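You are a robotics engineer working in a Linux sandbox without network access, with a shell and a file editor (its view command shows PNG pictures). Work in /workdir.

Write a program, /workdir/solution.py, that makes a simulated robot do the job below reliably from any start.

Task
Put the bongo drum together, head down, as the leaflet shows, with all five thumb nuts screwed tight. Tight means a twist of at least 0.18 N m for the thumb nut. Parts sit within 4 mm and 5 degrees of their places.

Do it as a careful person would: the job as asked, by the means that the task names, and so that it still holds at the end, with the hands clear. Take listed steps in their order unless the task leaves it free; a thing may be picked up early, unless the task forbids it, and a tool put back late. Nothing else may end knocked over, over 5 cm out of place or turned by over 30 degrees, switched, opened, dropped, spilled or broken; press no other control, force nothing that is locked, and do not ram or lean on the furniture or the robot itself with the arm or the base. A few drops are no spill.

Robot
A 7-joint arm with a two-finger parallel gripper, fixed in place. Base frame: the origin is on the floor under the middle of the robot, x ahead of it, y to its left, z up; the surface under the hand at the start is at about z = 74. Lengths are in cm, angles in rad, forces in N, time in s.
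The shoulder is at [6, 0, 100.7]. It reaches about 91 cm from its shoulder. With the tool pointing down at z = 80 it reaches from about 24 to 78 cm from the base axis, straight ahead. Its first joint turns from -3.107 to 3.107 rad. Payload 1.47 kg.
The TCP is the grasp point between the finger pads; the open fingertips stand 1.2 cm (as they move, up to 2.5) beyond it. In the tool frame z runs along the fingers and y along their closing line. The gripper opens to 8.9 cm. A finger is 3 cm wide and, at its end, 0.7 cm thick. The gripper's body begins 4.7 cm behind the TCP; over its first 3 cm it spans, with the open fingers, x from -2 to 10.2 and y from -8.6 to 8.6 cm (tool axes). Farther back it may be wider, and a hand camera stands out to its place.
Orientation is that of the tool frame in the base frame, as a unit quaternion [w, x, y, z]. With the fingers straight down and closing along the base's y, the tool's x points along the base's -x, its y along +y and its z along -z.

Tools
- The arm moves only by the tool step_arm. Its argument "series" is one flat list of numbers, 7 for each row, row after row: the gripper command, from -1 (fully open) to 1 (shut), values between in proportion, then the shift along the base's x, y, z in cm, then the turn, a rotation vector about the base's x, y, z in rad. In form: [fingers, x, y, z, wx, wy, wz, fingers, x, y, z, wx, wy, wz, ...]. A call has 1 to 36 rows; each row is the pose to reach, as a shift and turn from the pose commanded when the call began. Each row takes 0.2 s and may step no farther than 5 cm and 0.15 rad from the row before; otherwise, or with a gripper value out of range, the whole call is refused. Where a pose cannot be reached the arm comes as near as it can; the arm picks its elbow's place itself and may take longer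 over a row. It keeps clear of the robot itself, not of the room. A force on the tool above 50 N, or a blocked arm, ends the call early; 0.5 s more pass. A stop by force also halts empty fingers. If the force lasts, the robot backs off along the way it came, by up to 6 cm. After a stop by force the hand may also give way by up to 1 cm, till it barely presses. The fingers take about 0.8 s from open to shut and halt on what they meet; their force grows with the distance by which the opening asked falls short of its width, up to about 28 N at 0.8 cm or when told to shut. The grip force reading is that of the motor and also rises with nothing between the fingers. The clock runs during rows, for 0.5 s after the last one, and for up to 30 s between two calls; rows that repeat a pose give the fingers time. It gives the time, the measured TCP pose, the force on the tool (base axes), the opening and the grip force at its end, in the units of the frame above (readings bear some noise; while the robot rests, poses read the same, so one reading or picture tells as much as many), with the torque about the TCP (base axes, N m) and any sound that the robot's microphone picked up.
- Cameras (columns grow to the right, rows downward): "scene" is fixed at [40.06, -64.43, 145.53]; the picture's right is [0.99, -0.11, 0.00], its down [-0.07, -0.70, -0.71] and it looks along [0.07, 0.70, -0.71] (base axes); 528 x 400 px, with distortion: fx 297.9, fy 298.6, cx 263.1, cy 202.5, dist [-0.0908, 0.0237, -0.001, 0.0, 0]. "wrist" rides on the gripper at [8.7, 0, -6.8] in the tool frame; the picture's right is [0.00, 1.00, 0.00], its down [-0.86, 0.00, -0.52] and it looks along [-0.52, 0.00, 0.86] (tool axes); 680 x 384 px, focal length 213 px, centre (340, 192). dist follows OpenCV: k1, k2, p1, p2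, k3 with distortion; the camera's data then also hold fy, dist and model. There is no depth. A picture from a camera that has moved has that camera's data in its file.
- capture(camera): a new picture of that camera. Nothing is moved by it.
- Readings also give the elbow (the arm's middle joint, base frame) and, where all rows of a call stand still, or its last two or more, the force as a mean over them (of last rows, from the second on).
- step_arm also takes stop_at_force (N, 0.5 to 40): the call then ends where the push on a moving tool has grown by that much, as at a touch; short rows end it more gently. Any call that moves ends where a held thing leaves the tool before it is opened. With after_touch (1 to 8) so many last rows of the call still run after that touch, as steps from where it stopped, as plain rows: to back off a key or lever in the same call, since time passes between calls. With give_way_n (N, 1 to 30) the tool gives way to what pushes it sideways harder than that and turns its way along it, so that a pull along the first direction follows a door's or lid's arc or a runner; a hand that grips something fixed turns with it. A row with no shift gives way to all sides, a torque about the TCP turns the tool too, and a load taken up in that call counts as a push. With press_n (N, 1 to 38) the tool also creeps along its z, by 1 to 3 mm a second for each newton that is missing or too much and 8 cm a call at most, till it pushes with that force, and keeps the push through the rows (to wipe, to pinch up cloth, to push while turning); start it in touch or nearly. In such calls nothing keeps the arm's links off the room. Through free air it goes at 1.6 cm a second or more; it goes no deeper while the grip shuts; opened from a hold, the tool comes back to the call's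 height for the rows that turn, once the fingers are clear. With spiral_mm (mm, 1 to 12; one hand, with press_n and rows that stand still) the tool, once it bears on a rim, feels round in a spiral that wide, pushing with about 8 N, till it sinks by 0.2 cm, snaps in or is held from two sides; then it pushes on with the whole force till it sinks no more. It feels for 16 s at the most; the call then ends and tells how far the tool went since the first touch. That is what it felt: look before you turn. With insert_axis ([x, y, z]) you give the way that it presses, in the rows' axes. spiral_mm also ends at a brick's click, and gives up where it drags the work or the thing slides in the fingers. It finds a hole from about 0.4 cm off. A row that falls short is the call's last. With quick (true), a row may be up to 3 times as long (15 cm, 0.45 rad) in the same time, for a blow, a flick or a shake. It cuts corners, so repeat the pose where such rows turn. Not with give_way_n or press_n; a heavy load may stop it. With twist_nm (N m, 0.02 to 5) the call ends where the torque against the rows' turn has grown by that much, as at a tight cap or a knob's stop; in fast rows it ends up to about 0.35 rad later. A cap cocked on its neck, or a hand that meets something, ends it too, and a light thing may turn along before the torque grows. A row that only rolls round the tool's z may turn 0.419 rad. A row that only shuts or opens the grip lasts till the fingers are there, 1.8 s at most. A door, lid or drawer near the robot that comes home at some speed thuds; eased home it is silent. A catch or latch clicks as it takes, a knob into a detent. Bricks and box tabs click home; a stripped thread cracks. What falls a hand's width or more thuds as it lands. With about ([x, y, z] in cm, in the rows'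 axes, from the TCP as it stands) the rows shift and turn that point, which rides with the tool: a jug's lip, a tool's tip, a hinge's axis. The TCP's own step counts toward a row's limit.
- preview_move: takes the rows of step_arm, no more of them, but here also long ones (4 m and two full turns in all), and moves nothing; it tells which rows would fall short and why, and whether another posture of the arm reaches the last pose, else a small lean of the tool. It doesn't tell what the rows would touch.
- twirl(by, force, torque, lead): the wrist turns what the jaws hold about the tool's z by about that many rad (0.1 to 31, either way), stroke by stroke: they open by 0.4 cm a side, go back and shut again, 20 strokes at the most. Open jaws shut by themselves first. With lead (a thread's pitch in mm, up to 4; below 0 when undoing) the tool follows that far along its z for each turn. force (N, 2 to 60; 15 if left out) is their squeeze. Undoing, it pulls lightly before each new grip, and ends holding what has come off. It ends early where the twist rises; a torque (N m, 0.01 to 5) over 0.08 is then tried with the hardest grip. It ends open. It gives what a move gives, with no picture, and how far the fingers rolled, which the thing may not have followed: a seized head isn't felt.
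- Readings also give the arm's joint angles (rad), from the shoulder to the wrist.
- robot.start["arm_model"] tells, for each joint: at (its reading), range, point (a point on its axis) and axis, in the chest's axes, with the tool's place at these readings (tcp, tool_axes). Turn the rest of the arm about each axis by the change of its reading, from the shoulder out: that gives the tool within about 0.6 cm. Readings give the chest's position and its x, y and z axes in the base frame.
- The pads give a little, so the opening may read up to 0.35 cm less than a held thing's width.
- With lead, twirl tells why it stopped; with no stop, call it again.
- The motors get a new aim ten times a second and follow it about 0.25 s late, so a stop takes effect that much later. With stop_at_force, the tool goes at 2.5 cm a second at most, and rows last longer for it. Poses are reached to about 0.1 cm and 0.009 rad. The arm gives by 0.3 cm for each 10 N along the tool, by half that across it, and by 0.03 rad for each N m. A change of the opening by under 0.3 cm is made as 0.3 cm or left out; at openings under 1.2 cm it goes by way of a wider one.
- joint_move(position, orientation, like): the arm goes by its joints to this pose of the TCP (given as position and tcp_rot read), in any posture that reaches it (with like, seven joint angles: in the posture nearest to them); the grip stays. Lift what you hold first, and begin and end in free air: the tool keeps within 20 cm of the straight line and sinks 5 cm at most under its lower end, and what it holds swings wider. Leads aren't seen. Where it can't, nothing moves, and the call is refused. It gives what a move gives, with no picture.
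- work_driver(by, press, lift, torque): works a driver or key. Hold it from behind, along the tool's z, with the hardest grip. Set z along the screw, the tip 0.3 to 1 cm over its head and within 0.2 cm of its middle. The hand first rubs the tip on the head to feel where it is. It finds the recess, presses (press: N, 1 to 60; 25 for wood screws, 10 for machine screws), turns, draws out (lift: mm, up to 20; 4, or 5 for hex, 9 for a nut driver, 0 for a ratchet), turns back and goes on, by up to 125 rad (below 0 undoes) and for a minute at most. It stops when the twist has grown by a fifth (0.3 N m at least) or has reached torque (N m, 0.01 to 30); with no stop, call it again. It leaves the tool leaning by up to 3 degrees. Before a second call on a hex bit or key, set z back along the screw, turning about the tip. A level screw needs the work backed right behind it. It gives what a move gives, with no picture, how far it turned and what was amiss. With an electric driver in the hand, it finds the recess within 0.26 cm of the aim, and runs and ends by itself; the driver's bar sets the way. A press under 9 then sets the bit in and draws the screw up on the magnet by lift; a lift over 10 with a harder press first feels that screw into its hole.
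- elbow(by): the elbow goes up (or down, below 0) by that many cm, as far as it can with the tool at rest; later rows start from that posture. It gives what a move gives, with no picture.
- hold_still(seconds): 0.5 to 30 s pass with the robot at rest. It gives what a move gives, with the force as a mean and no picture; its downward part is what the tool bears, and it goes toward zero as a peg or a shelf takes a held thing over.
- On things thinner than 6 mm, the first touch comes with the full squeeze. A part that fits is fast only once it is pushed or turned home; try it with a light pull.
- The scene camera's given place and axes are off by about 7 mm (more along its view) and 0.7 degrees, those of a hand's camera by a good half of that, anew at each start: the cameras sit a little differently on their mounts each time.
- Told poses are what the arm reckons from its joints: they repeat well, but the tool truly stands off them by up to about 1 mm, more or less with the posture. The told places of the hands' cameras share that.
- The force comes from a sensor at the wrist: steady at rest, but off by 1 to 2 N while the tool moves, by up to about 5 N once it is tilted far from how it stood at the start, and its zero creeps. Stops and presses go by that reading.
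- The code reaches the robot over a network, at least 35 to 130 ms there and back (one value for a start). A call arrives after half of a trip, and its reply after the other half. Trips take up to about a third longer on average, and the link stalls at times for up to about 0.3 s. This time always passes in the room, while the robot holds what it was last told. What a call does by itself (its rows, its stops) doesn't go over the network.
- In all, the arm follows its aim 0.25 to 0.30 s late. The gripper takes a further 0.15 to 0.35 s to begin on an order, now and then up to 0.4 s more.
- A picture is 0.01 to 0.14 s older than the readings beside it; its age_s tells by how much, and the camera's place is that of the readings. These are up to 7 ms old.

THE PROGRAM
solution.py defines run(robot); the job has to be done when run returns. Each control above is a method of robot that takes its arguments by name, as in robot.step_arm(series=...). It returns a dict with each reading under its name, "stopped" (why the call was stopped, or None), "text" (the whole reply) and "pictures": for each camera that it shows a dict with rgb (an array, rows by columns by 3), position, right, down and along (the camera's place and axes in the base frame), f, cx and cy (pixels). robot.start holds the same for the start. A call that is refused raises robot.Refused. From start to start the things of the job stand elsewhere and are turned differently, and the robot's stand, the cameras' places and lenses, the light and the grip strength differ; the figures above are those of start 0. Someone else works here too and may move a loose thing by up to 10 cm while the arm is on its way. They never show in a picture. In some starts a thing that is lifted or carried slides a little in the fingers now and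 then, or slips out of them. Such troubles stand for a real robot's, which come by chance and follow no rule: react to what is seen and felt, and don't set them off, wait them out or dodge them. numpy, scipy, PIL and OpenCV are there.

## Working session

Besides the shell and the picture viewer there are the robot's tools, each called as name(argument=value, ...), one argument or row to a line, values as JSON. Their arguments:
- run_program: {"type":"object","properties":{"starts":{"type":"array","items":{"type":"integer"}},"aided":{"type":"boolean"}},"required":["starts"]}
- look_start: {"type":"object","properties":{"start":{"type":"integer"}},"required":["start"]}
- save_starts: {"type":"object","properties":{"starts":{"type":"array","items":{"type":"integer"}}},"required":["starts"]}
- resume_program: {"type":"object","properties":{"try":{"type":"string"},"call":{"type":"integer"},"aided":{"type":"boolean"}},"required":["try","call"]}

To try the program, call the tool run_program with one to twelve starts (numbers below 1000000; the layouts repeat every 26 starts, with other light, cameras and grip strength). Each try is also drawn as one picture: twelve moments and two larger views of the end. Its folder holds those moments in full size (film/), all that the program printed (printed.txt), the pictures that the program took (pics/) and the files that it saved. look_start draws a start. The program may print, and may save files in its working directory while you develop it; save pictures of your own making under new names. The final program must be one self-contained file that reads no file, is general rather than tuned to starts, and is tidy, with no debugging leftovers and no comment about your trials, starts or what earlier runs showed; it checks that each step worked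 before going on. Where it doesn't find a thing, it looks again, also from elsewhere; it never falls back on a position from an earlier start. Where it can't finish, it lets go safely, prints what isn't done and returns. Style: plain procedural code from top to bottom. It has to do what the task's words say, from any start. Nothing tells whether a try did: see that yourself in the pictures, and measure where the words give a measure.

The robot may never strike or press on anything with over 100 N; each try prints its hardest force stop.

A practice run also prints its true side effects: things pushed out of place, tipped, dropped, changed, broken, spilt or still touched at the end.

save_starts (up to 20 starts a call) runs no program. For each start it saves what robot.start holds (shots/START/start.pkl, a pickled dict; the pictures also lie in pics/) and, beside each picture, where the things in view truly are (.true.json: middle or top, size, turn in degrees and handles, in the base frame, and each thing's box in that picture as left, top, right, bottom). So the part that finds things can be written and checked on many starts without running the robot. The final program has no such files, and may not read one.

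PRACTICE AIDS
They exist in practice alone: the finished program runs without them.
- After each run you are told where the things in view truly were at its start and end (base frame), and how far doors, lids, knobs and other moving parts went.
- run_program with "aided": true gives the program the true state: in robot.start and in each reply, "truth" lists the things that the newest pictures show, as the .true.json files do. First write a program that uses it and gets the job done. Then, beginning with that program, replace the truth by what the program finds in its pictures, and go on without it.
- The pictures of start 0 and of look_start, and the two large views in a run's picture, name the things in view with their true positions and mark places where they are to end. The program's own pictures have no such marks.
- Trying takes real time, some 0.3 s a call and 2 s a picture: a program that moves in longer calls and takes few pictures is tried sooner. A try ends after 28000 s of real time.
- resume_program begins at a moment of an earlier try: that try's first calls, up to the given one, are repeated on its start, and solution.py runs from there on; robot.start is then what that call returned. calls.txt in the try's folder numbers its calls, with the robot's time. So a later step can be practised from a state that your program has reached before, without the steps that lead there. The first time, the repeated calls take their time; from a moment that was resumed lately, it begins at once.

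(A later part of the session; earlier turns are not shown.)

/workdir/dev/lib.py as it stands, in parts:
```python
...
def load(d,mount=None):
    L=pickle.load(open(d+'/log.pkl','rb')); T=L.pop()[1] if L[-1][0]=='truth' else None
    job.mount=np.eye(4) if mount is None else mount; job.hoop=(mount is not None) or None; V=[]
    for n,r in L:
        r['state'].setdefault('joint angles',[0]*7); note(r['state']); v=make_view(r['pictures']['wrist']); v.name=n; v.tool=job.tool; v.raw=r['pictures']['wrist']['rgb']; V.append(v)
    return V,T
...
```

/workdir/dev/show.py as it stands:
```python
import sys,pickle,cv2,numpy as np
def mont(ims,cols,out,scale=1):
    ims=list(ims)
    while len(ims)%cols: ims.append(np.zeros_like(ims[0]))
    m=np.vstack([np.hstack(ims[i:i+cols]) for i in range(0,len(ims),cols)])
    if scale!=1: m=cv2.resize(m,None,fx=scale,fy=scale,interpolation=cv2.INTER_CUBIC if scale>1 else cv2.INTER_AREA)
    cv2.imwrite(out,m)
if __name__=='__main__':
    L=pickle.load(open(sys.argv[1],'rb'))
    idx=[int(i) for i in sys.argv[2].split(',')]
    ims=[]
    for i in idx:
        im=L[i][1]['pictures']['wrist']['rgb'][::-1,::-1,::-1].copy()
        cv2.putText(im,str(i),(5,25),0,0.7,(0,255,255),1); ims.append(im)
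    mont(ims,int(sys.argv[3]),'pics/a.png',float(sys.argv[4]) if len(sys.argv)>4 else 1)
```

```bash
cd /workdir && dev/lg 019_start9 160 185 200; cat runs/019_start9/printed.txt | tail -30; ls runs/019_start9; cat dev/drops.py
```

```text
160 PIC 54 >measure_drum>views_round>look
161 joint ws_round>cross>move_joints t 304.2 [23.91, 52.13, 96.05] F [0.4, -0.4, 0.2] w 3.24 q [0.32, 0.52, 1.13, 1.69, -0.5, 1.25, 1.98] 
162 PIC 55 >measure_drum>views_round>look
 fitW hoop 3 at [24. 52.08 74.] tilt [-0. -0.] d [0.05 -0.01 -0.] [0. 0. 0.1] agree [0.72 1219.]
 fitW spacer @0 3 at [33.84 55.34 88.02] tilt [-0. -0.] d [-0.05 0.04 0.02] [-0. 0. -0.] agree [0.61 113.]
===== ('fit_spacer', 1) after call 162 real 685
163 >take>close_on>set_fingers t 308.9 [23.92, 52.12, 96.04] F [0.4, -0.2, 0.1] w 3.84 q [0.32, 0.52, 1.13, 1.69, -0.5, 1.25, 1.98] 
164 joint close_on>cross>move_joints t 313.4 [57.98, 41.81, 95.86] F [0.2, -0.7, -0.4] w 3.84 q [0.29, 0.9, 0.83, 0.93, -0.61, 1.52, -1.28] 
165 >take>close_on>travel>move <8N> t 320.3 [57.98, 41.69, 80.63] F [0.5, -0.5, 0.1] w 3.84 q [0.23, 1.0, 0.75, 1.22, -0.68, 1.16, -1.2] 
166 PIC 56 tch>take>close_on>confirm>look
 fitW spacer 1 at [58.01 41.69 74.] tilt [-0. -0.] d [0.03 -0.04 0.] [-0. -0. -0.] agree [0.86 75.]
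167 g>fetch>take>close_on>move t 321.6 [58.0, 41.65, 79.59] F [0.3, -0.2, -0.1] w 3.84 q [0.23, 1.02, 0.74, 1.23, -0.69, 1.14, -1.2] 
168 ke>close_on>feel_down>move <4.0N> t 323.6 [58.05, 41.75, 76.64] F [0.6, -0.8, -0.3] w 3.84 q [0.24, 1.07, 0.72, 1.21, -0.7, 1.11, -1.2] 
169 >take>close_on>set_fingers t 325.0 [58.06, 41.73, 76.71] F [1.0, -0.2, 2.6] w 1.96 q [0.24, 1.06, 0.72, 1.21, -0.7, 1.11, -1.2] 
170 acer>bring>fetch>take>move t 326.4 [57.97, 41.71, 80.63] F [0.4, -0.6, 0.0] w 1.96 q [0.24, 1.0, 0.74, 1.21, -0.67, 1.17, -1.21] 
171 PIC 57 ing>fetch>take>check_hold>look
 fit spacer 1 at [58.02 41.63 77.91] tilt [-0.1 0.2] d [0.05 -0.07 -0.01] [-0. -0. -0.] agree [0.51 54.] hold [-0.09 -0. 2.72]
172 cer>bring>carry>go_up>move t 328.8 [58.0, 41.72, 96.07] F [0.7, -0.4, 0.0] w 1.96 q [0.32, 0.88, 0.76, 0.92, -0.57, 1.51, -1.3] 
173 joint ng>carry>cross>move_joints t 330.5 [37.49, 57.67, 96.12] F [-5.4, 3.6, 0.1] w 0.0 q [0.67, 0.83, 0.77, 1.02, -0.53, 1.48, -0.62] like [0.87, 0.79, 0.75, 1.09, -0.51, 1.44, -0.17] the held th
TROUBLE the spacer has slipped from the fingers g>carry>cross>move_joints>note
===== ('recover',) after call 173 real 711
174 recover>set_fingers t 331.9 [38.94, 56.95, 96.17] F [0.4, -0.3, -0.1] w 2.0 q [0.66, 0.83, 0.75, 1.01, -0.54, 1.48, -0.62] 
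175 joint ws_round>cross>move_joints t 334.9 [37.5, 57.67, 95.98] F [0.5, 0.0, -0.2] w 2.0 q [0.67, 0.83, 0.76, 1.03, -0.53, 1.46, -2.58] 
176 PIC 58 recover>views_round>look
177 joint ws_round>cross>move_joints t 337.6 [37.48, 57.71, 96.02] F [0.7, 0.0, 0.1] w 2.0 q [0.68, 0.82, 0.75, 1.03, -0.52, 1.46, -1.0] 
178 PIC 59 recover>views_round>look
179 joint ws_round>cross>move_joints t 340.3 [37.53, 57.67, 96.02] F [0.3, -0.7, 0.2] w 2.0 q [0.69, 0.81, 0.72, 1.03, -0.5, 1.45, 0.56] 
180 PIC 60 recover>views_round>look
181 joint ws_round>cross>move_joints t 343.0 [37.5, 57.7, 96.04] F [0.2, -0.3, -0.2] w 2.0 q [0.67, 0.82, 0.76, 1.03, -0.53, 1.46, 2.14] 
182 PIC 61 recover>views_round>look
183 joint ws_round>cross>move_joints t 344.9 [24.0, 52.08, 96.05] F [0.3, -0.1, 0.3] w 2.0 q [0.32, 0.52, 1.14, 1.69, -0.5, 1.25, 1.98] 
184 PIC 62 >measure_drum>views_round>look
185 joint ws_round>cross>move_joints t 348.2 [24.0, 52.08, 96.02] F [0.6, -0.2, -0.3] w 2.0 q [0.37, 0.49, 1.07, 1.69, -0.45, 1.24, -0.14] 
at call 173 Trouble: the spacer has slipped from the fingers
at call 251 Trouble: there's no way to take the spacer
at call 268 Trouble: there's no way to take the spacer
at call 285 Trouble: there's no way to take the spacer
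at call 301 Trouble: there's no way to take the spacer
at call 317 Trouble: there's no way to take the spacer
at call 334 Trouble: there's no way to take the spacer
at call 351 Trouble: there's no way to take the spacer
Not done: fitting spacer 4, fitting spacer 5, fitting nut 1, fitting nut 3, fitting nut 5, fitting nut 2, fitting nut 4, checking nut 1, checking nut 3, checking nut 5, checking nut 2, checking nut 4
calls.txt
film
film.png
log.pkl
out.txt
pics
printed.txt
solution.py
state109.pkl
state137.pkl
state162.pkl
state173.pkl
state188.pkl
state218.pkl
state251.pkl
state268.pkl
state285.pkl
state301.pkl
state317.pkl
state334.pkl
state351.pkl
state57.pkl
state83.pkl
# where dropped parts landed
from lib import *
import re
for d in sys.argv[1:]:
    txt=open(d+'/out.txt').read().split('\n'); L=None
    for i,l in enumerate(txt):
        m=re.match(r'TROUBLE the (\w+) has slipped',l)
        if not m: continue
        L=L or pickle.load(open(d+'/log.pkl','rb')); prev=txt[i-1]; n=int(prev.split()[0]); kind=m.group(1)
        old={tuple(t['centre']) for e in L if e['n']<n for t in e['truth'] or []}
        new={(tuple(t['centre']),t['tilt']) for e in L if n<e['n']<n+20 for t in e['truth'] or [] if t['name']==NAME[kind] and all(np.linalg.norm(np.subtract(t['centre'],o))>0.5 for o in old)}
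        hoop=[e for e in L if e['n']<n][-1]['parts'][0][1][:3,3]
        print(d[5:],n,kind,prev.split()[2][-18:],re.search(r't [\d.]+ (\[[^]]*\])',prev).group(1),'->',[(c,t,'axis %.1f'%np.linalg.norm((c-hoop)[:2])) for c,t in new][:2])
```

```bash
cd /workdir && cd dev && python drops.py ../runs/01[0-9]_* 2>&1 | tail -50; cd ..; cat runs/019_start0/calls.txt | sed -n 305,312p
```

```text
Traceback (most recent call last):
  File "/workdir/dev/drops.py", line 5, in <module>
    txt=open(d+'/out.txt').read().split('\n'); L=None
        ~~~~^^^^^^^^^^^^^^
FileNotFoundError: [Errno 2] No such file or directory: '../runs/010_start4/out.txt'
305 588.7 s step_arm
306 590.6 s step_arm
307 592.0 s step_arm
308 592.1 s capture
309 594.1 s step_arm
310 595.5 s step_arm
311 598.9 s joint_move
312 599.0 s capture
```

View /workdir/runs/019_start0/film.png

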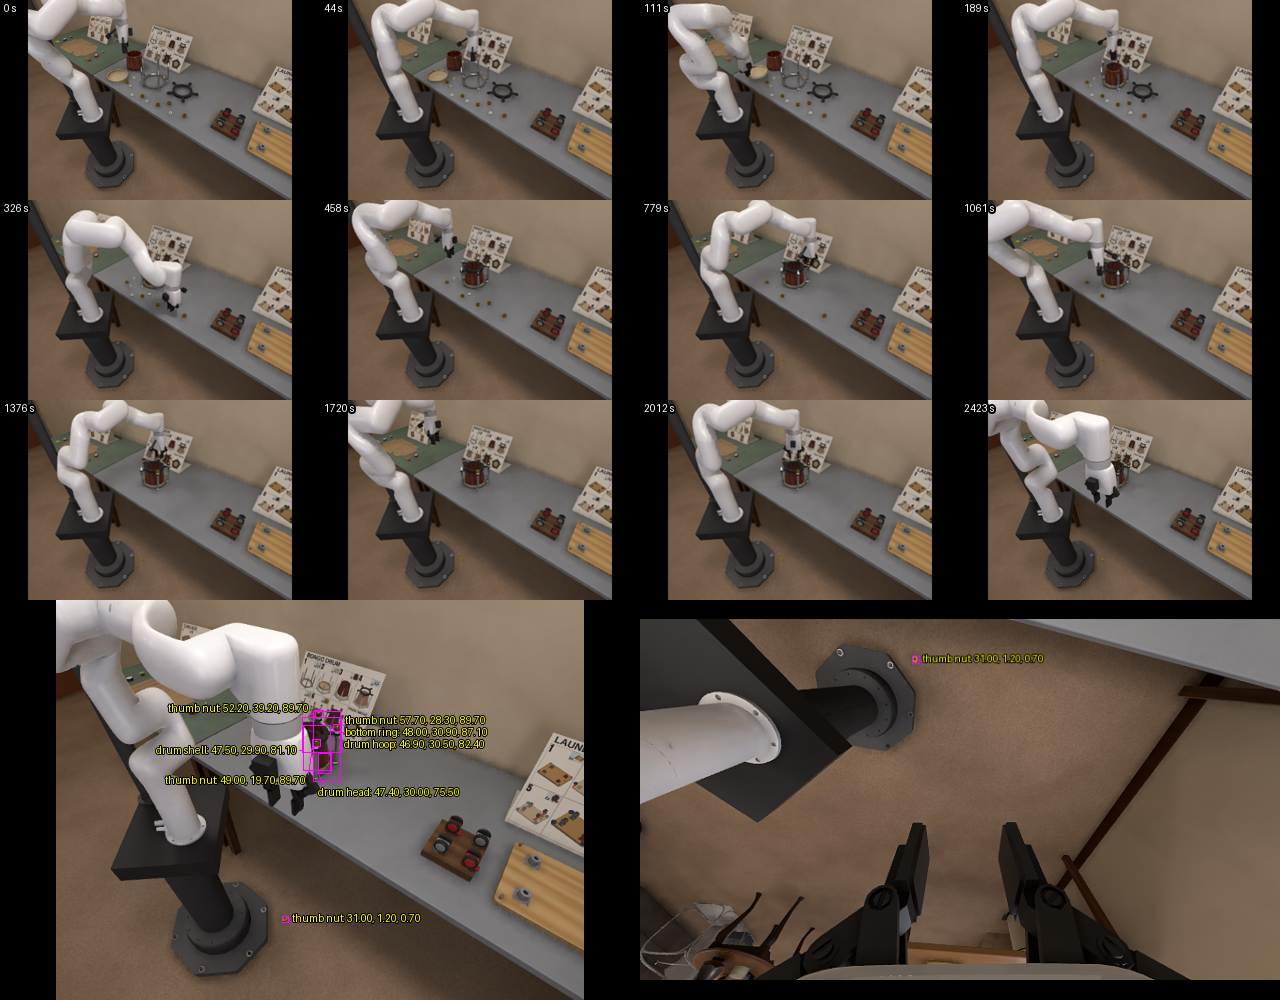

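```bash
cd /workdir/dev && python drops.py ../runs/01[3679]_* 2>&1 | tail -60; grep -h -B1 "slipped" ../runs/01[3679]_*/out.txt | grep -o "stopped in row [0-9]*\|the held thing.*" | sort | uniq -c
```

```text
ns/013_start11 142 head rise>travel>move [28.62, 37.12, 96.1] -> []
ns/013_start7 58 head y_over>travel>move [-15.91, 38.7, 90.69] -> [((-21.7, 36.3, 74.9), 0, 'axis 29.3')]
ns/016_start24 475 nut >bring>carry>cross [25.35, 58.37, 96.11] -> [((16.7, 62.1, 75.3), 90, 'axis 14.7')]
ns/016_start25 198 spacer ng>fetch>take>move [23.49, -36.08, 80.65] -> []
ns/016_start25 318 spacer ng>fetch>take>move [28.06, -58.76, 80.71] -> []
ns/016_start25 376 nut g>carry>go_up>move [25.32, -47.46, 95.68] -> []
ns/016_start25 438 nut g>carry>go_up>move [25.38, -47.25, 91.4] -> []
ns/016_start4 121 ring g>carry>go_up>move [41.14, -35.45, 95.57] -> [((46.9, -35.6, 74.9), 0, 'axis 24.4')]
ns/016_start4 378 nut >bring>carry>cross [30.77, -19.73, 96.77] -> []
ns/016_start4 437 nut g>carry>go_up>move [34.17, -4.98, 88.75] -> []
ns/016_start8 487 nut ng>fetch>take>move [7.62, 41.37, 80.8] -> [((10.6, 44.8, 74.7), 180, 'axis 13.4')]
ns/019_start0 309 nut g>carry>go_up>move [47.3, 3.68, 96.05] -> [((31.0, 1.2, 0.7), 180, 'axis 32.9')]
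ns/019_start24 529 nut >cross>move_joints [57.32, 43.35, 96.01] -> [((57.3, 43.4, 74.7), 0, 'axis 55.5')]
ns/019_start4 131 ring g>carry>go_up>move [41.1, -35.47, 95.92] -> [((46.6, -35.6, 74.9), 0, 'axis 24.5')]
ns/019_start4 421 nut >cross>move_joints [28.29, -13.05, 98.72] -> [((27.1, -12.1, 74.7), 0, 'axis 22.7')]
ns/019_start8 138 ring ng>fetch>take>move [34.51, 62.8, 80.75] -> [((40.8, 62.6, 74.9), 0, 'axis 31.2')]
ns/019_start8 165 ring ng>fetch>take>move [33.53, 62.78, 80.73] -> [((40.0, 62.7, 74.9), 0, 'axis 30.3')]
ns/019_start9 173 spacer >cross>move_joints [37.49, 57.67, 96.12] -> [((60.4, 69.3, 74.4), 0, 'axis 40.3')]
      7 stopped in row 4
      2 stopped in row 5
      2 stopped in row 6
      2 stopped in row 7
     10 the held thing left the tool; the commanded pose is now the measured one 
      8 the held thing left the tool; the commanded pose is now the measured one {'heard': 'thud'}
```

```bash
cd /workdir/dev && cat lib.py t22.py; python t22.py
```

```text
import glob,pickle,sys,time
sys.path.insert(0,'/workdir/dev')
exec(''.join(open(f).read() for f in sorted(glob.glob('/workdir/src/*.py'))))
from show import mont
job.held=None; job.hoop=True; job.elbow_out=False
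np.set_printoptions(suppress=True,linewidth=200,precision=3)
RUNS=['runs/009_start%d'%s for s in (24,5,7,8,13,19)]+['runs/007_start0','runs/007_start4']
NAME={'hoop':'drum hoop','head':'drum head','shell':'drum shell','ring':'bottom ring','spacer':'lug spacer','nut':'thumb nut'}
def load(d,mount=None):
    L=pickle.load(open(d+'/log.pkl','rb')); T=L.pop()[1] if L[-1][0]=='truth' else None
    job.mount=np.eye(4) if mount is None else mount; job.hoop=(mount is not None) or None; V=[]
    for n,r in L:
        r['state'].setdefault('joint angles',[0]*7); note(r['state']); v=make_view(r['pictures']['wrist']); v.name=n; v.tool=job.tool; v.raw=r['pictures']['wrist']['rgb']; V.append(v)
    return V,T
def draw(v,parts,scale=3,box=None,mask=False):
    im=cv2.resize(v.raw[:,:,::-1],None,fx=scale,fy=scale,interpolation=cv2.INTER_CUBIC); im=(255*(im/255.)**0.75).astype(np.uint8)
    allp=[]
    for p in parts:
        px=outline(v,p.edges,p.pose)[1]; allp.append(px)
        for u in px: cv2.circle(im,tuple(((u+0.5)*scale-0.5).round().astype(int)),1 if scale>2 else 0,(0,255,0),-1)
    if mask:
        m=cv2.resize(v.open,None,fx=scale,fy=scale); im[(m>0.2)&(m<0.8)]=(0,0,255)
    if box:
        allp=np.vstack(allp); c=(allp.min(0)+allp.max(0))/2*scale if len(allp) else np.array([340,192])*scale
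        im=cv2.getRectSubPix(im,box,(float(round(c[0])),float(round(c[1]))))
    return im[::-1,::-1].copy()
from lib import *
from lay import things
for s in range(26):
    T=things(s); o=[]
    for k in NAME:
        L=[t for t in T if t['name']==NAME[k]]
        o.append(k[:2]+' '+' '.join('%.0f/%.0f'%(range_of(t['centre']),np.degrees(bearing_of(t['centre']))) for t in L))
    print(s,' | '.join(o))Traceback (most recent call last):
  File "/workdir/dev/t22.py", line 4, in <module>
    T=things(s); o=[]
  File "/workdir/dev/lay.py", line 4, in things
    T=json.load(open(f'shots/{s}/pics/000_scene.true.json'))['things']
                ~~~~^^^^^^^^^^^^^^^^^^^^^^^^^^^^^^^^^^^^^^^
FileNotFoundError: [Errno 2] No such file or directory: 'shots/0/pics/000_scene.true.json'
```

```bash
cd /workdir && python dev/t22.py; cat dev/lay.py; python - <<'E'
import json
d=json.load(open('shots/0/pics/000_scene.true.json'))
print(d.keys())
for t in d['things']: print(t['name'],t.get('centre'),t.get('size'),t.get('yaw',t.get('turn')))
E
```

```text
0 ho 51/37 | he 41/73 | sh 60/64 | ri 63/15 | sp 35/13 34/48 29/32 44/55 49/-5 | nu 36/56 57/-7 49/5 34/23 41/5
1 ho 44/52 | he 51/83 | sh 78/73 | ri 61/21 | sp 40/8 37/3 45/2 49/13 58/-3 | nu 40/19 56/-13 62/42 62/2 53/4
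2 ho 59/73 | he 44/104 | sh 71/103 | ri 76/52 | sp 59/44 43/65 67/30 43/55 64/40 | nu 48/58 58/51 68/37 47/50 51/42
3 ho 52/82 | he 45/115 | sh 69/111 | ri 58/54 | sp 47/36 32/63 44/41 65/36 | nu 34/45 40/54 75/55 31/85 72/45
4 ho 44/-15 | he 27/34 | sh 51/23 | ri 55/-40 | sp 31/-34 17/-6 63/-67 33/-59 47/-55 | nu 29/-53 29/-10 41/-47 50/-61 21/-26
5 ho 54/71 | he 38/108 | sh 61/104 | ri 69/50 | sp 38/51 52/42 44/47 79/35 68/30 | nu 33/87 65/32 33/58 62/27 60/35
6 ho 41/-6 | he 35/47 | sh 61/24 | ri 55/-39 | sp 24/-42 20/-9 48/-55 49/-69 44/-50 | nu 49/-62 37/-45 59/-60 65/-69 43/-57
7 ho 46/90 | he 46/130 | sh 63/114 | ri 58/64 | sp 43/51 60/34 48/36 61/49 47/43 | nu 63/90 36/65 32/101 64/39 37/53
8 ho 62/85 | he 54/118 | sh 73/110 | ri 72/60 | sp 41/106 57/69 53/51 57/40 65/45 | nu 47/70 78/46 49/55 60/53 41/88
9 ho 56/71 | he 47/100 | sh 72/101 | ri 80/45 | sp 47/46 40/51 70/59 61/53 67/39 | nu 51/49 72/70 44/57 65/59 76/33
10 ho 52/77 | he 38/112 | sh 58/102 | ri 66/54 | sp 69/38 40/58 56/39 50/52 61/29 | nu 31/77 75/34 50/41 53/34 79/44
11 ho 54/33 | he 46/68 | sh 64/55 | ri 69/13 | sp 44/17 58/5 54/12 39/31 40/23 | nu 83/4 70/35 65/-2 64/-11 47/9
12 ho 56/84 | he 52/121 | sh 73/113 | ri 70/65 | sp 50/66 51/55 63/48 65/38 61/54 | nu 56/43 55/61 39/85 69/49 55/50
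13 ho 57/84 | he 49/108 | sh 68/104 | ri 72/61 | sp 75/39 72/44 42/87 53/57 85/54 | nu 51/66 58/55 72/75 64/51 65/46
14 ho 49/74 | he 37/118 | sh 58/104 | ri 67/53 | sp 30/71 51/44 79/43 48/39 59/41 | nu 67/81 66/76 72/30 47/49 56/35
15 ho 38/-7 | he 32/43 | sh 51/28 | ri 52/-34 | sp 19/-33 48/-57 21/9 45/-50 50/-70 | nu 53/4 25/-30 39/-48 29/-39 57/-58
16 ho 56/44 | he 54/73 | sh 75/67 | ri 79/12 | sp 53/-2 45/20 34/43 41/13 63/4 | nu 36/73 40/25 51/26 51/18 73/-5
17 ho 39/-21 | he 26/30 | sh 48/11 | ri 67/-50 | sp 47/-59 55/-65 52/-44 24/-40 48/-68 | nu 67/-67 25/-27 56/-23 41/-61 52/-69
18 ho 52/68 | he 37/100 | sh 57/98 | ri 71/50 | sp 59/33 52/45 65/37 49/38 83/43 | nu 34/67 29/77 44/43 68/24 73/31
19 ho 62/30 | he 44/65 | sh 63/56 | ri 82/5 | sp 45/34 44/45 40/37 66/-4 71/-13 | nu 51/13 55/9 68/15 44/11 48/21
20 ho 49/84 | he 44/118 | sh 71/110 | ri 66/57 | sp 50/49 75/73 53/40 47/62 67/37 | nu 66/83 73/40 57/68 48/55 63/33
21 ho 41/-10 | he 37/34 | sh 63/24 | ri 56/-37 | sp 46/-52 42/-49 21/8 23/-16 65/-60 | nu 56/-63 42/-58 35/-40 62/-67 58/-55
22 ho 52/77 | he 41/104 | sh 64/105 | ri 73/55 | sp 73/73 73/37 59/38 50/49 52/44 | nu 38/68 62/35 55/52 64/43 40/59
23 ho 55/81 | he 44/114 | sh 66/111 | ri 71/58 | sp 42/58 67/43 59/38 51/60 54/40 | nu 39/95 56/48 34/85 36/75 61/42
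24 ho 54/92 | he 44/130 | sh 65/116 | ri 62/62 | sp 26/104 38/93 41/49 34/62 62/38 | nu 54/37 39/77 43/57 50/44 69/40
25 ho 39/-21 | he 29/24 | sh 48/12 | ri 67/-51 | sp 22/-22 40/-64 63/-69 54/-63 70/-69 | nu 45/-39 41/-51 51/-68 26/-46 58/-67
import json,cv2,numpy as np,sys
sys.path.insert(0,'dev'); from show import mont
def things(s):
    T=json.load(open(f'shots/{s}/pics/000_scene.true.json'))['things']
    return T+[t for t in json.load(open(f'shots/{s}/pics/000_wrist.true.json'))['things'] if not any(t['centre']==u['centre'] for u in T)]
if __name__=='__main__':
  ims=[]; k=2.0
  for s in range(26):
    T=things(s); lf=([t for t in T if 'leaflet' in t['name']]+[{'yaw':0}])[0]
    a=np.radians(lf['yaw']); R=np.array([[np.cos(a),np.sin(a)],[-np.sin(a),np.cos(a)]]); h=[t for t in T if t['name']=='drum hoop'][0]['centre'][:2]
    P=lambda p:tuple(int(v) for v in (np.array([150,75])+k*(R@(np.array(p[:2])-h))*[1,-1]))
    im=np.full((210,310,3),255,np.uint8); cv2.circle(im,P((6,0)),int(71*k),(200,200,200)); cv2.circle(im,P((6,0)),int(19*k),(200,200,200));cv2.circle(im,P((6,0)),4,(0,0,0),-1)
    for t in T:
        r={'drum hoop':11.1,'drum head':8.5,'drum shell':7.8,'bottom ring':11.6,'lug spacer':1,'thumb nut':1.4}.get(t['name'])
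        if r: cv2.circle(im,P(t['centre']),int(r*k),{'drum hoop':(255,0,0),'drum head':(0,200,200),'drum shell':(0,0,200),'bottom ring':(0,0,0),'lug spacer':(0,160,0),'thumb nut':(0,128,255)}[t['name']],-1 if r<2 else 2)
        else:
            b=np.radians(t['yaw']); Q=np.array([[np.cos(b),-np.sin(b)],[np.sin(b),np.cos(b)]])
            cv2.polylines(im,[np.array([P(t['centre'][:2]+Q@(np.array(c)*t['size'][:2]/2)) for c in((1,1),(1,-1),(-1,-1),(-1,1))])],True,(200,0,200))
    cv2.putText(im,str(s),(3,205),0,0.5,(0,0,0)); cv2.rectangle(im,(0,0),(309,209),(0,0,0)); ims.append(im)
  mont(ims,6,'pics/a.png')
dict_keys(['time_s', 'things'])
drum hoop [46.5, 30.3, 82.4] [22.1, 21.0, 16.8] 48.0
drum head [18.1, 39.5, 74.9] [17.0, 17.0, 1.9] -50.0
drum shell [32.4, 53.4, 80.2] [15.5, 15.5, 12.5] -39.0
bottom ring [66.9, 15.9, 74.9] [22.1, 21.2, 1.8] -46.0
lug spacer [40.5, 8.1, 74.4] [2.0, 2.0, 0.9] 71.0
lug spacer [28.8, 25.6, 74.4] [2.0, 2.0, 0.9] 65.0
lug spacer [30.3, 15.3, 74.4] [2.0, 2.0, 0.9] -131.0
lug spacer [31.3, 35.5, 74.4] [2.0, 2.0, 0.9] 121.0
lug spacer [54.4, -4.0, 74.4] [2.0, 2.0, 0.9] -122.0
thumb nut [26.0, 30.2, 74.7] [2.8, 2.8, 1.5] -136.0
thumb nut [62.6, -7.3, 74.7] [2.8, 2.8, 1.5] 9.0
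thumb nut [54.9, 4.3, 74.7] [2.8, 2.8, 1.5] -176.0
thumb nut [37.5, 13.3, 74.7] [2.8, 2.8, 1.5] 92.0
thumb nut [47.3, 3.7, 74.7] [2.8, 2.8, 1.5] -59.0
```

```bash
cd /workdir && for s in 1 2 3 4 5 7 8 10 13 24; do echo "== $s"; cat runs/019_start$s/printed.txt; tail -1 runs/019_start$s/calls.txt; done; dev/lg 019_start7 535 600 190 | grep -v PIC | cut -c1-190
```

```text
== 1
The drum is together, and its nuts are tight.
497 1734.1 s step_arm
== 2
The drum is together, and its nuts are tight.
492 1688.4 s step_arm
== 3
at call 66 Trouble: the fingers missed the head
at call 283 Trouble: there's no way to take the spacer
The drum is together, and its nuts are tight.
719 2095.3 s step_arm
== 4
at call 77 Trouble: the shell isn't where it was
at call 131 Trouble: the ring has slipped from the fingers
at call 421 Trouble: the nut has slipped from the fingers
The drum is together, and its nuts are tight.
624 2045.6 s step_arm
== 5
at call 67 Trouble: the fingers missed the head
The drum is together, and its nuts are tight.
601 1866.1 s step_arm
== 7
at call 556 Trouble: the drum isn't where it was
The drum is together, and its nuts are tight.
781 2094.4 s step_arm
== 8
at call 138 Trouble: the ring has slipped from the fingers
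at call 165 Trouble: the ring has slipped from the fingers
The drum is together, and its nuts are tight.
609 1930.1 s step_arm
== 10
The drum is together, and its nuts are tight.
606 1885.8 s step_arm
== 13
The drum is together, and its nuts are tight.
619 1910.3 s step_arm
== 24
at call 377 Trouble: the spacer isn't on the drum
at call 529 Trouble: the nut has slipped from the fingers
The drum is together, and its nuts are tight.
652 1997.4 s step_arm
535 close_on>cross>travel>move t 1516.9 [28.35, 42.21, 95.97] F [0.0, -0.2, -0.2] w 4.39 q [0.42, 0.12, 0.7, 1.93, -0.09, 1.2, -0.38] 
536 close_on>cross>travel>move t 1517.9 [28.36, 42.22, 95.99] F [-0.1, -0.2, -0.3] w 4.39 q [0.42, 0.13, 0.7, 1.92, -0.09, 1.21, -0.38] 
537 close_on>cross>travel>move t 1519.0 [28.33, 42.2, 96.03] F [0.0, -0.2, 0.1] w 4.39 q [0.41, 0.11, 0.7, 1.94, -0.07, 1.18, -0.39] 
538 close_on>cross>travel>move t 1520.0 [28.34, 42.02, 96.02] F [-0.1, -0.2, 0.0] w 4.39 q [0.41, 0.09, 0.7, 1.97, -0.06, 1.16, -0.4] 
539 close_on>cross>travel>move t 1521.0 [28.3, 41.97, 96.07] F [0.1, -0.2, -0.1] w 4.39 q [0.39, 0.03, 0.69, 2.04, -0.02, 1.08, -0.41] 
540 >take>close_on>travel>move <8N> t 1528.0 [28.12, 41.95, 80.71] F [0.0, 0.0, 0.0] w 4.39 q [0.48, 0.32, 0.61, 2.21, -0.28, 0.69, -0.22] 
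 fitW nut 1 at [28.28 41.95 74.] tilt [-0. 0.] d [0.02 0.01 -0.] [-0. -0. 0.] agree [0.76 78.]
 fitW upturned nut 1 at [28.26 41.83 74.] tilt [-0. 0.] d [0.01 -0.11 0.] [-0. -0. -0.] agree [0.49 102.]
542 g>fetch>take>close_on>move t 1529.3 [28.35, 41.96, 79.73] F [0.0, -0.1, 0.0] w 4.39 q [0.5, 0.35, 0.59, 2.2, -0.32, 0.67, -0.19] 
543 ke>close_on>feel_down>move <4.0N> t 1531.3 [28.32, 41.94, 76.74] F [0.1, -0.2, -0.1] w 4.39 q [0.53, 0.42, 0.55, 2.21, -0.39, 0.61, -0.15] 
544 >take>close_on>set_fingers t 1533.3 [28.33, 41.94, 76.73] F [0.1, -0.1, -0.2] w 2.55 q [0.53, 0.42, 0.55, 2.21, -0.39, 0.61, -0.15] 
545 _nut>bring>fetch>take>move t 1534.7 [28.25, 41.97, 80.77] F [0.0, -0.1, -0.7] w 2.55 q [0.48, 0.32, 0.61, 2.2, -0.29, 0.7, -0.21] 
 fit nut 1 at [28.25 41.92 78.04] tilt [0. 0.4] d [0. -0.06 0.] [-0.4 0. -0.] agree [0.8 57.] hold [-0.04 0. 2.73]
547 nut>bring>carry>go_up>move t 1536.9 [28.27, 41.93, 96.02] F [-0.1, -0.2, -0.7] w 2.55 q [0.41, 0.03, 0.68, 2.03, -0.03, 1.08, -0.4] 
548 ng>carry>cross>travel>move t 1538.2 [24.37, 42.56, 96.14] F [0.1, -0.2, -0.5] w 2.55 q [0.46, 0.07, 0.72, 1.98, -0.05, 1.2, -0.39] 
549 ng>carry>cross>travel>move t 1539.4 [20.49, 42.88, 96.22] F [-0.1, -0.2, -0.9] w 2.55 q [0.5, 0.08, 0.76, 1.96, -0.04, 1.26, -0.4] 
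550 ng>carry>cross>travel>move t 1540.6 [16.66, 42.78, 96.2] F [0.0, -0.2, -0.5] w 2.55 q [0.54, 0.09, 0.8, 1.95, -0.03, 1.32, -0.42] 
551 ng>carry>cross>travel>move t 1541.9 [12.95, 42.05, 96.27] F [0.0, -0.2, -0.6] w 2.55 q [0.56, 0.03, 0.83, 2.0, 0.04, 1.31, -0.48] 
552 ng>carry>cross>travel>move t 1543.1 [9.46, 41.23, 96.19] F [-0.1, -0.1, -0.6] w 2.55 q [0.59, -0.04, 0.86, 2.06, 0.09, 1.3, -0.54] 
553 ng>carry>cross>travel>move t 1544.3 [6.03, 39.9, 96.27] F [0.0, -0.1, -0.6] w 2.55 q [0.63, -0.18, 0.86, 2.15, 0.2, 1.26, -0.65] 
554 ng>carry>cross>travel>move t 1545.5 [2.86, 38.26, 96.11] F [0.3, -0.2, -0.7] w 2.55 q [0.68, -0.34, 0.86, 2.26, 0.31, 1.21, -0.73] 
555 ng>carry>cross>travel>move t 1547.1 [-0.09, 36.39, 95.98] F [0.2, -0.3, -0.7] w 2.55 q [0.88, -0.47, 0.77, 2.38, 0.36, 1.13, -0.76] 
 fit nut @3 1 at [-0.07 36.35 93.27] tilt [-0.5 1.1] d [0.01 -0.02 0.01] [-1. -0.7 0.] agree [0.79 57.] hold [-0.06 0. 2.71]
 fitW hoop 1 at [6.22 44.58 74.] tilt [-0. -0.] d [-0. 0. -0.] [-0. -0. 0.] agree [0.05 419.]
TROUBLE the drum isn't where it was fit_nut>bring>line_up
===== ('recover',) after call 556 real 3417
557 wn>carry>cross>travel>move t 1548.9 [2.64, 38.39, 96.21] F [-0.2, -0.2, -0.7] w 2.55 q [0.76, -0.32, 0.85, 2.25, 0.21, 1.2, -0.62] 
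558 wn>carry>cross>travel>move t 1550.1 [6.3, 37.73, 91.97] F [0.0, -0.1, -0.6] w 2.55 q [0.68, -0.2, 0.88, 2.3, 0.1, 1.13, -0.55] 
559 wn>carry>cross>travel>move t 1551.4 [9.41, 38.35, 90.9] F [-0.8, -1.1, 1.2] w 2.55 q [0.62, -0.09, 0.88, 2.25, -0.0, 1.15, -0.46] 
560 wn>carry>cross>travel>move t 1552.8 [12.68, 42.29, 96.2] F [0.1, 0.0, -0.8] w 2.55 q [0.6, 0.06, 0.87, 1.98, -0.11, 1.34, -0.37] 
561 wn>carry>cross>travel>move t 1554.0 [16.31, 42.73, 96.21] F [-0.2, -0.2, -0.6] w 2.55 q [0.56, 0.08, 0.83, 1.96, -0.12, 1.32, -0.38] 
562 wn>carry>cross>travel>move t 1555.3 [20.23, 42.98, 96.14] F [-0.2, -0.1, -0.7] w 2.55 q [0.52, 0.09, 0.78, 1.95, -0.12, 1.28, -0.38] 
563 wn>carry>cross>travel>move t 1556.5 [24.26, 42.6, 96.24] F [0.0, 0.1, -0.6] w 2.55 q [0.46, 0.05, 0.73, 2.0, -0.06, 1.17, -0.41] 
564 wn>carry>cross>travel>move t 1557.8 [28.23, 41.85, 95.95] F [0.1, -0.2, -0.7] w 2.55 q [0.4, 0.01, 0.68, 2.06, 0.0, 1.05, -0.43] 
565 cover>set_down>travel>move <5N> t 1564.7 [28.19, 42.02, 80.75] F [0.0, -0.1, -0.6] w 2.55 q [0.48, 0.31, 0.6, 2.23, -0.26, 0.65, -0.24] 
566 er>set_down>feel_down>move <3.0N> t 1567.4 [28.23, 41.92, 76.72] F [-0.3, -0.2, 0.4] w 2.55 q [0.54, 0.4, 0.53, 2.24, -0.37, 0.56, -0.16] stopped in row 11: TOUCH 
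567 et_down>let_go>set_fingers t 1568.6 [28.22, 41.92, 76.71] F [-0.1, 0.0, -0.2] w 3.89 q [0.54, 0.4, 0.53, 2.24, -0.37, 0.56, -0.16] 
568 recover>set_down>rise>move t 1569.8 [28.21, 41.88, 80.7] F [0.0, -0.1, -0.3] w 3.89 q [0.49, 0.3, 0.6, 2.23, -0.27, 0.65, -0.22] 
569 r>set_down>rise>go_up>move t 1571.5 [28.22, 41.86, 96.02] F [-0.2, 0.0, -0.3] w 3.89 q [0.41, 0.01, 0.67, 2.06, 0.0, 1.06, -0.42] 
570 recover>set_fingers t 1572.3 [28.21, 41.87, 96.01] F [0.0, -0.1, -0.2] w 3.89 q [0.41, 0.01, 0.67, 2.06, 0.0, 1.06, -0.42] 
571 ws_round>cross>travel>move t 1573.8 [28.33, 42.03, 96.04] F [0.0, -0.1, -0.2] w 3.89 q [0.43, 0.06, 0.67, 2.0, -0.05, 1.12, -0.1] 
572 ws_round>cross>travel>move t 1575.2 [28.29, 42.11, 96.09] F [-0.1, 0.0, -0.2] w 3.89 q [0.46, 0.1, 0.66, 1.95, -0.09, 1.18, 0.23] 
573 ws_round>cross>travel>move t 1576.6 [28.28, 42.21, 96.02] F [-0.1, 0.0, -0.1] w 3.89 q [0.48, 0.13, 0.64, 1.92, -0.1, 1.21, 0.51] 
574 ws_round>cross>travel>move t 1578.1 [28.31, 42.24, 96.03] F [-0.1, -0.3, -0.2] w 3.89 q [0.5, 0.14, 0.62, 1.91, -0.1, 1.23, 0.8] 
575 ws_round>cross>travel>move t 1579.5 [28.42, 42.17, 96.03] F [0.0, -0.2, 0.0] w 3.89 q [0.52, 0.12, 0.6, 1.92, -0.09, 1.21, 1.08] 
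576 ws_round>cross>travel>move t 1580.9 [28.26, 42.08, 96.0] F [-0.3, -0.1, -0.1] w 3.89 q [0.53, 0.11, 0.58, 1.94, -0.07, 1.19, 1.36] 
577 ws_round>cross>travel>move t 1582.3 [28.3, 42.08, 95.96] F [-0.1, -0.1, -0.1] w 3.89 q [0.54, 0.09, 0.57, 1.96, -0.06, 1.16, 1.65] 
578 ws_round>cross>travel>move t 1583.8 [28.31, 41.96, 96.02] F [0.1, 0.0, -0.2] w 3.89 q [0.53, 0.02, 0.55, 2.04, -0.01, 1.08, 1.92] 
580 ws_round>cross>travel>move t 1585.2 [28.25, 42.09, 96.08] F [-0.1, 0.1, -0.1] w 3.89 q [0.54, 0.07, 0.56, 1.98, -0.06, 1.15, 1.75] 
581 ws_round>cross>travel>move t 1586.4 [28.36, 42.18, 96.09] F [0.0, 0.1, -0.2] w 3.89 q [0.55, 0.11, 0.58, 1.94, -0.1, 1.19, 1.58] 
582 ws_round>cross>travel>move t 1587.6 [28.22, 42.27, 96.04] F [0.0, -0.1, -0.2] w 3.89 q [0.55, 0.14, 0.59, 1.9, -0.11, 1.24, 1.39] 
583 ws_round>cross>travel>move t 1588.9 [28.4, 42.22, 96.0] F [0.2, -0.1, -0.1] w 3.89 q [0.53, 0.15, 0.6, 1.89, -0.11, 1.25, 1.19] 
584 ws_round>cross>travel>move t 1590.1 [28.32, 42.25, 96.02] F [0.1, 0.0, -0.2] w 3.89 q [0.52, 0.14, 0.61, 1.9, -0.11, 1.24, 0.99] 
585 ws_round>cross>travel>move t 1591.3 [28.35, 42.17, 96.05] F [0.0, 0.0, -0.1] w 3.89 q [0.5, 0.13, 0.62, 1.92, -0.09, 1.22, 0.78] 
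586 ws_round>cross>travel>move t 1592.5 [28.28, 42.08, 96.02] F [-0.1, 0.0, -0.1] w 3.89 q [0.48, 0.08, 0.63, 1.97, -0.06, 1.15, 0.56] 
587 ws_round>cross>travel>move t 1593.8 [28.23, 41.92, 95.9] F [0.1, 0.0, 0.1] w 3.89 q [0.46, 0.04, 0.63, 2.03, -0.03, 1.09, 0.35] 
589 ws_round>cross>travel>move t 1595.2 [28.28, 42.07, 96.0] F [0.0, -0.1, -0.1] w 3.89 q [0.47, 0.08, 0.64, 1.98, -0.07, 1.15, 0.18] 
590 ws_round>cross>travel>move t 1596.4 [28.23, 42.17, 95.93] F [0.0, 0.1, -0.1] w 3.89 q [0.47, 0.13, 0.65, 1.92, -0.1, 1.21, 0.01] 
591 ws_round>cross>travel>move t 1597.6 [28.29, 42.15, 95.94] F [-0.1, 0.0, -0.1] w 3.89 q [0.46, 0.14, 0.67, 1.91, -0.12, 1.23, -0.18] 
592 ws_round>cross>travel>move t 1598.8 [28.23, 42.24, 95.97] F [-0.3, -0.1, -0.5] w 3.89 q [0.46, 0.15, 0.68, 1.9, -0.13, 1.25, -0.37] 
593 ws_round>cross>travel>move t 1600.0 [28.33, 42.14, 95.98] F [-0.1, -0.1, -0.1] w 3.89 q [0.44, 0.14, 0.69, 1.91, -0.11, 1.23, -0.58] 
594 ws_round>cross>travel>move t 1601.3 [28.34, 42.15, 95.98] F [0.0, 0.0, 0.0] w 3.89 q [0.41, 0.12, 0.71, 1.93, -0.1, 1.2, -0.79] 
595 ws_round>cross>travel>move t 1602.5 [28.22, 42.07, 96.01] F [0.0, -0.1, 0.0] w 3.89 q [0.39, 0.09, 0.72, 1.97, -0.07, 1.16, -1.0] 
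596 ws_round>cross>travel>move t 1603.8 [28.3, 41.94, 95.95] F [0.0, 0.2, 0.0] w 3.89 q [0.37, 0.03, 0.72, 2.04, -0.02, 1.08, -1.22] 
598 ws_round>cross>travel>move t 1605.2 [28.37, 42.05, 96.01] F [-0.1, -0.1, -0.2] w 3.89 q [0.38, 0.08, 0.73, 1.98, -0.07, 1.14, -1.38] 
599 ws_round>cross>travel>move t 1606.5 [28.38, 42.09, 95.98] F [-0.1, -0.2, 0.0] w 3.89 q [0.38, 0.12, 0.74, 1.94, -0.1, 1.19, -1.56] 
600 ws_round>cross>travel>move t 1607.8 [28.39, 42.21, 95.95] F [-0.1, -0.1, 0.1] w 3.89 q [0.38, 0.14, 0.75, 1.92, -0.12, 1.22, -1.75] 
```

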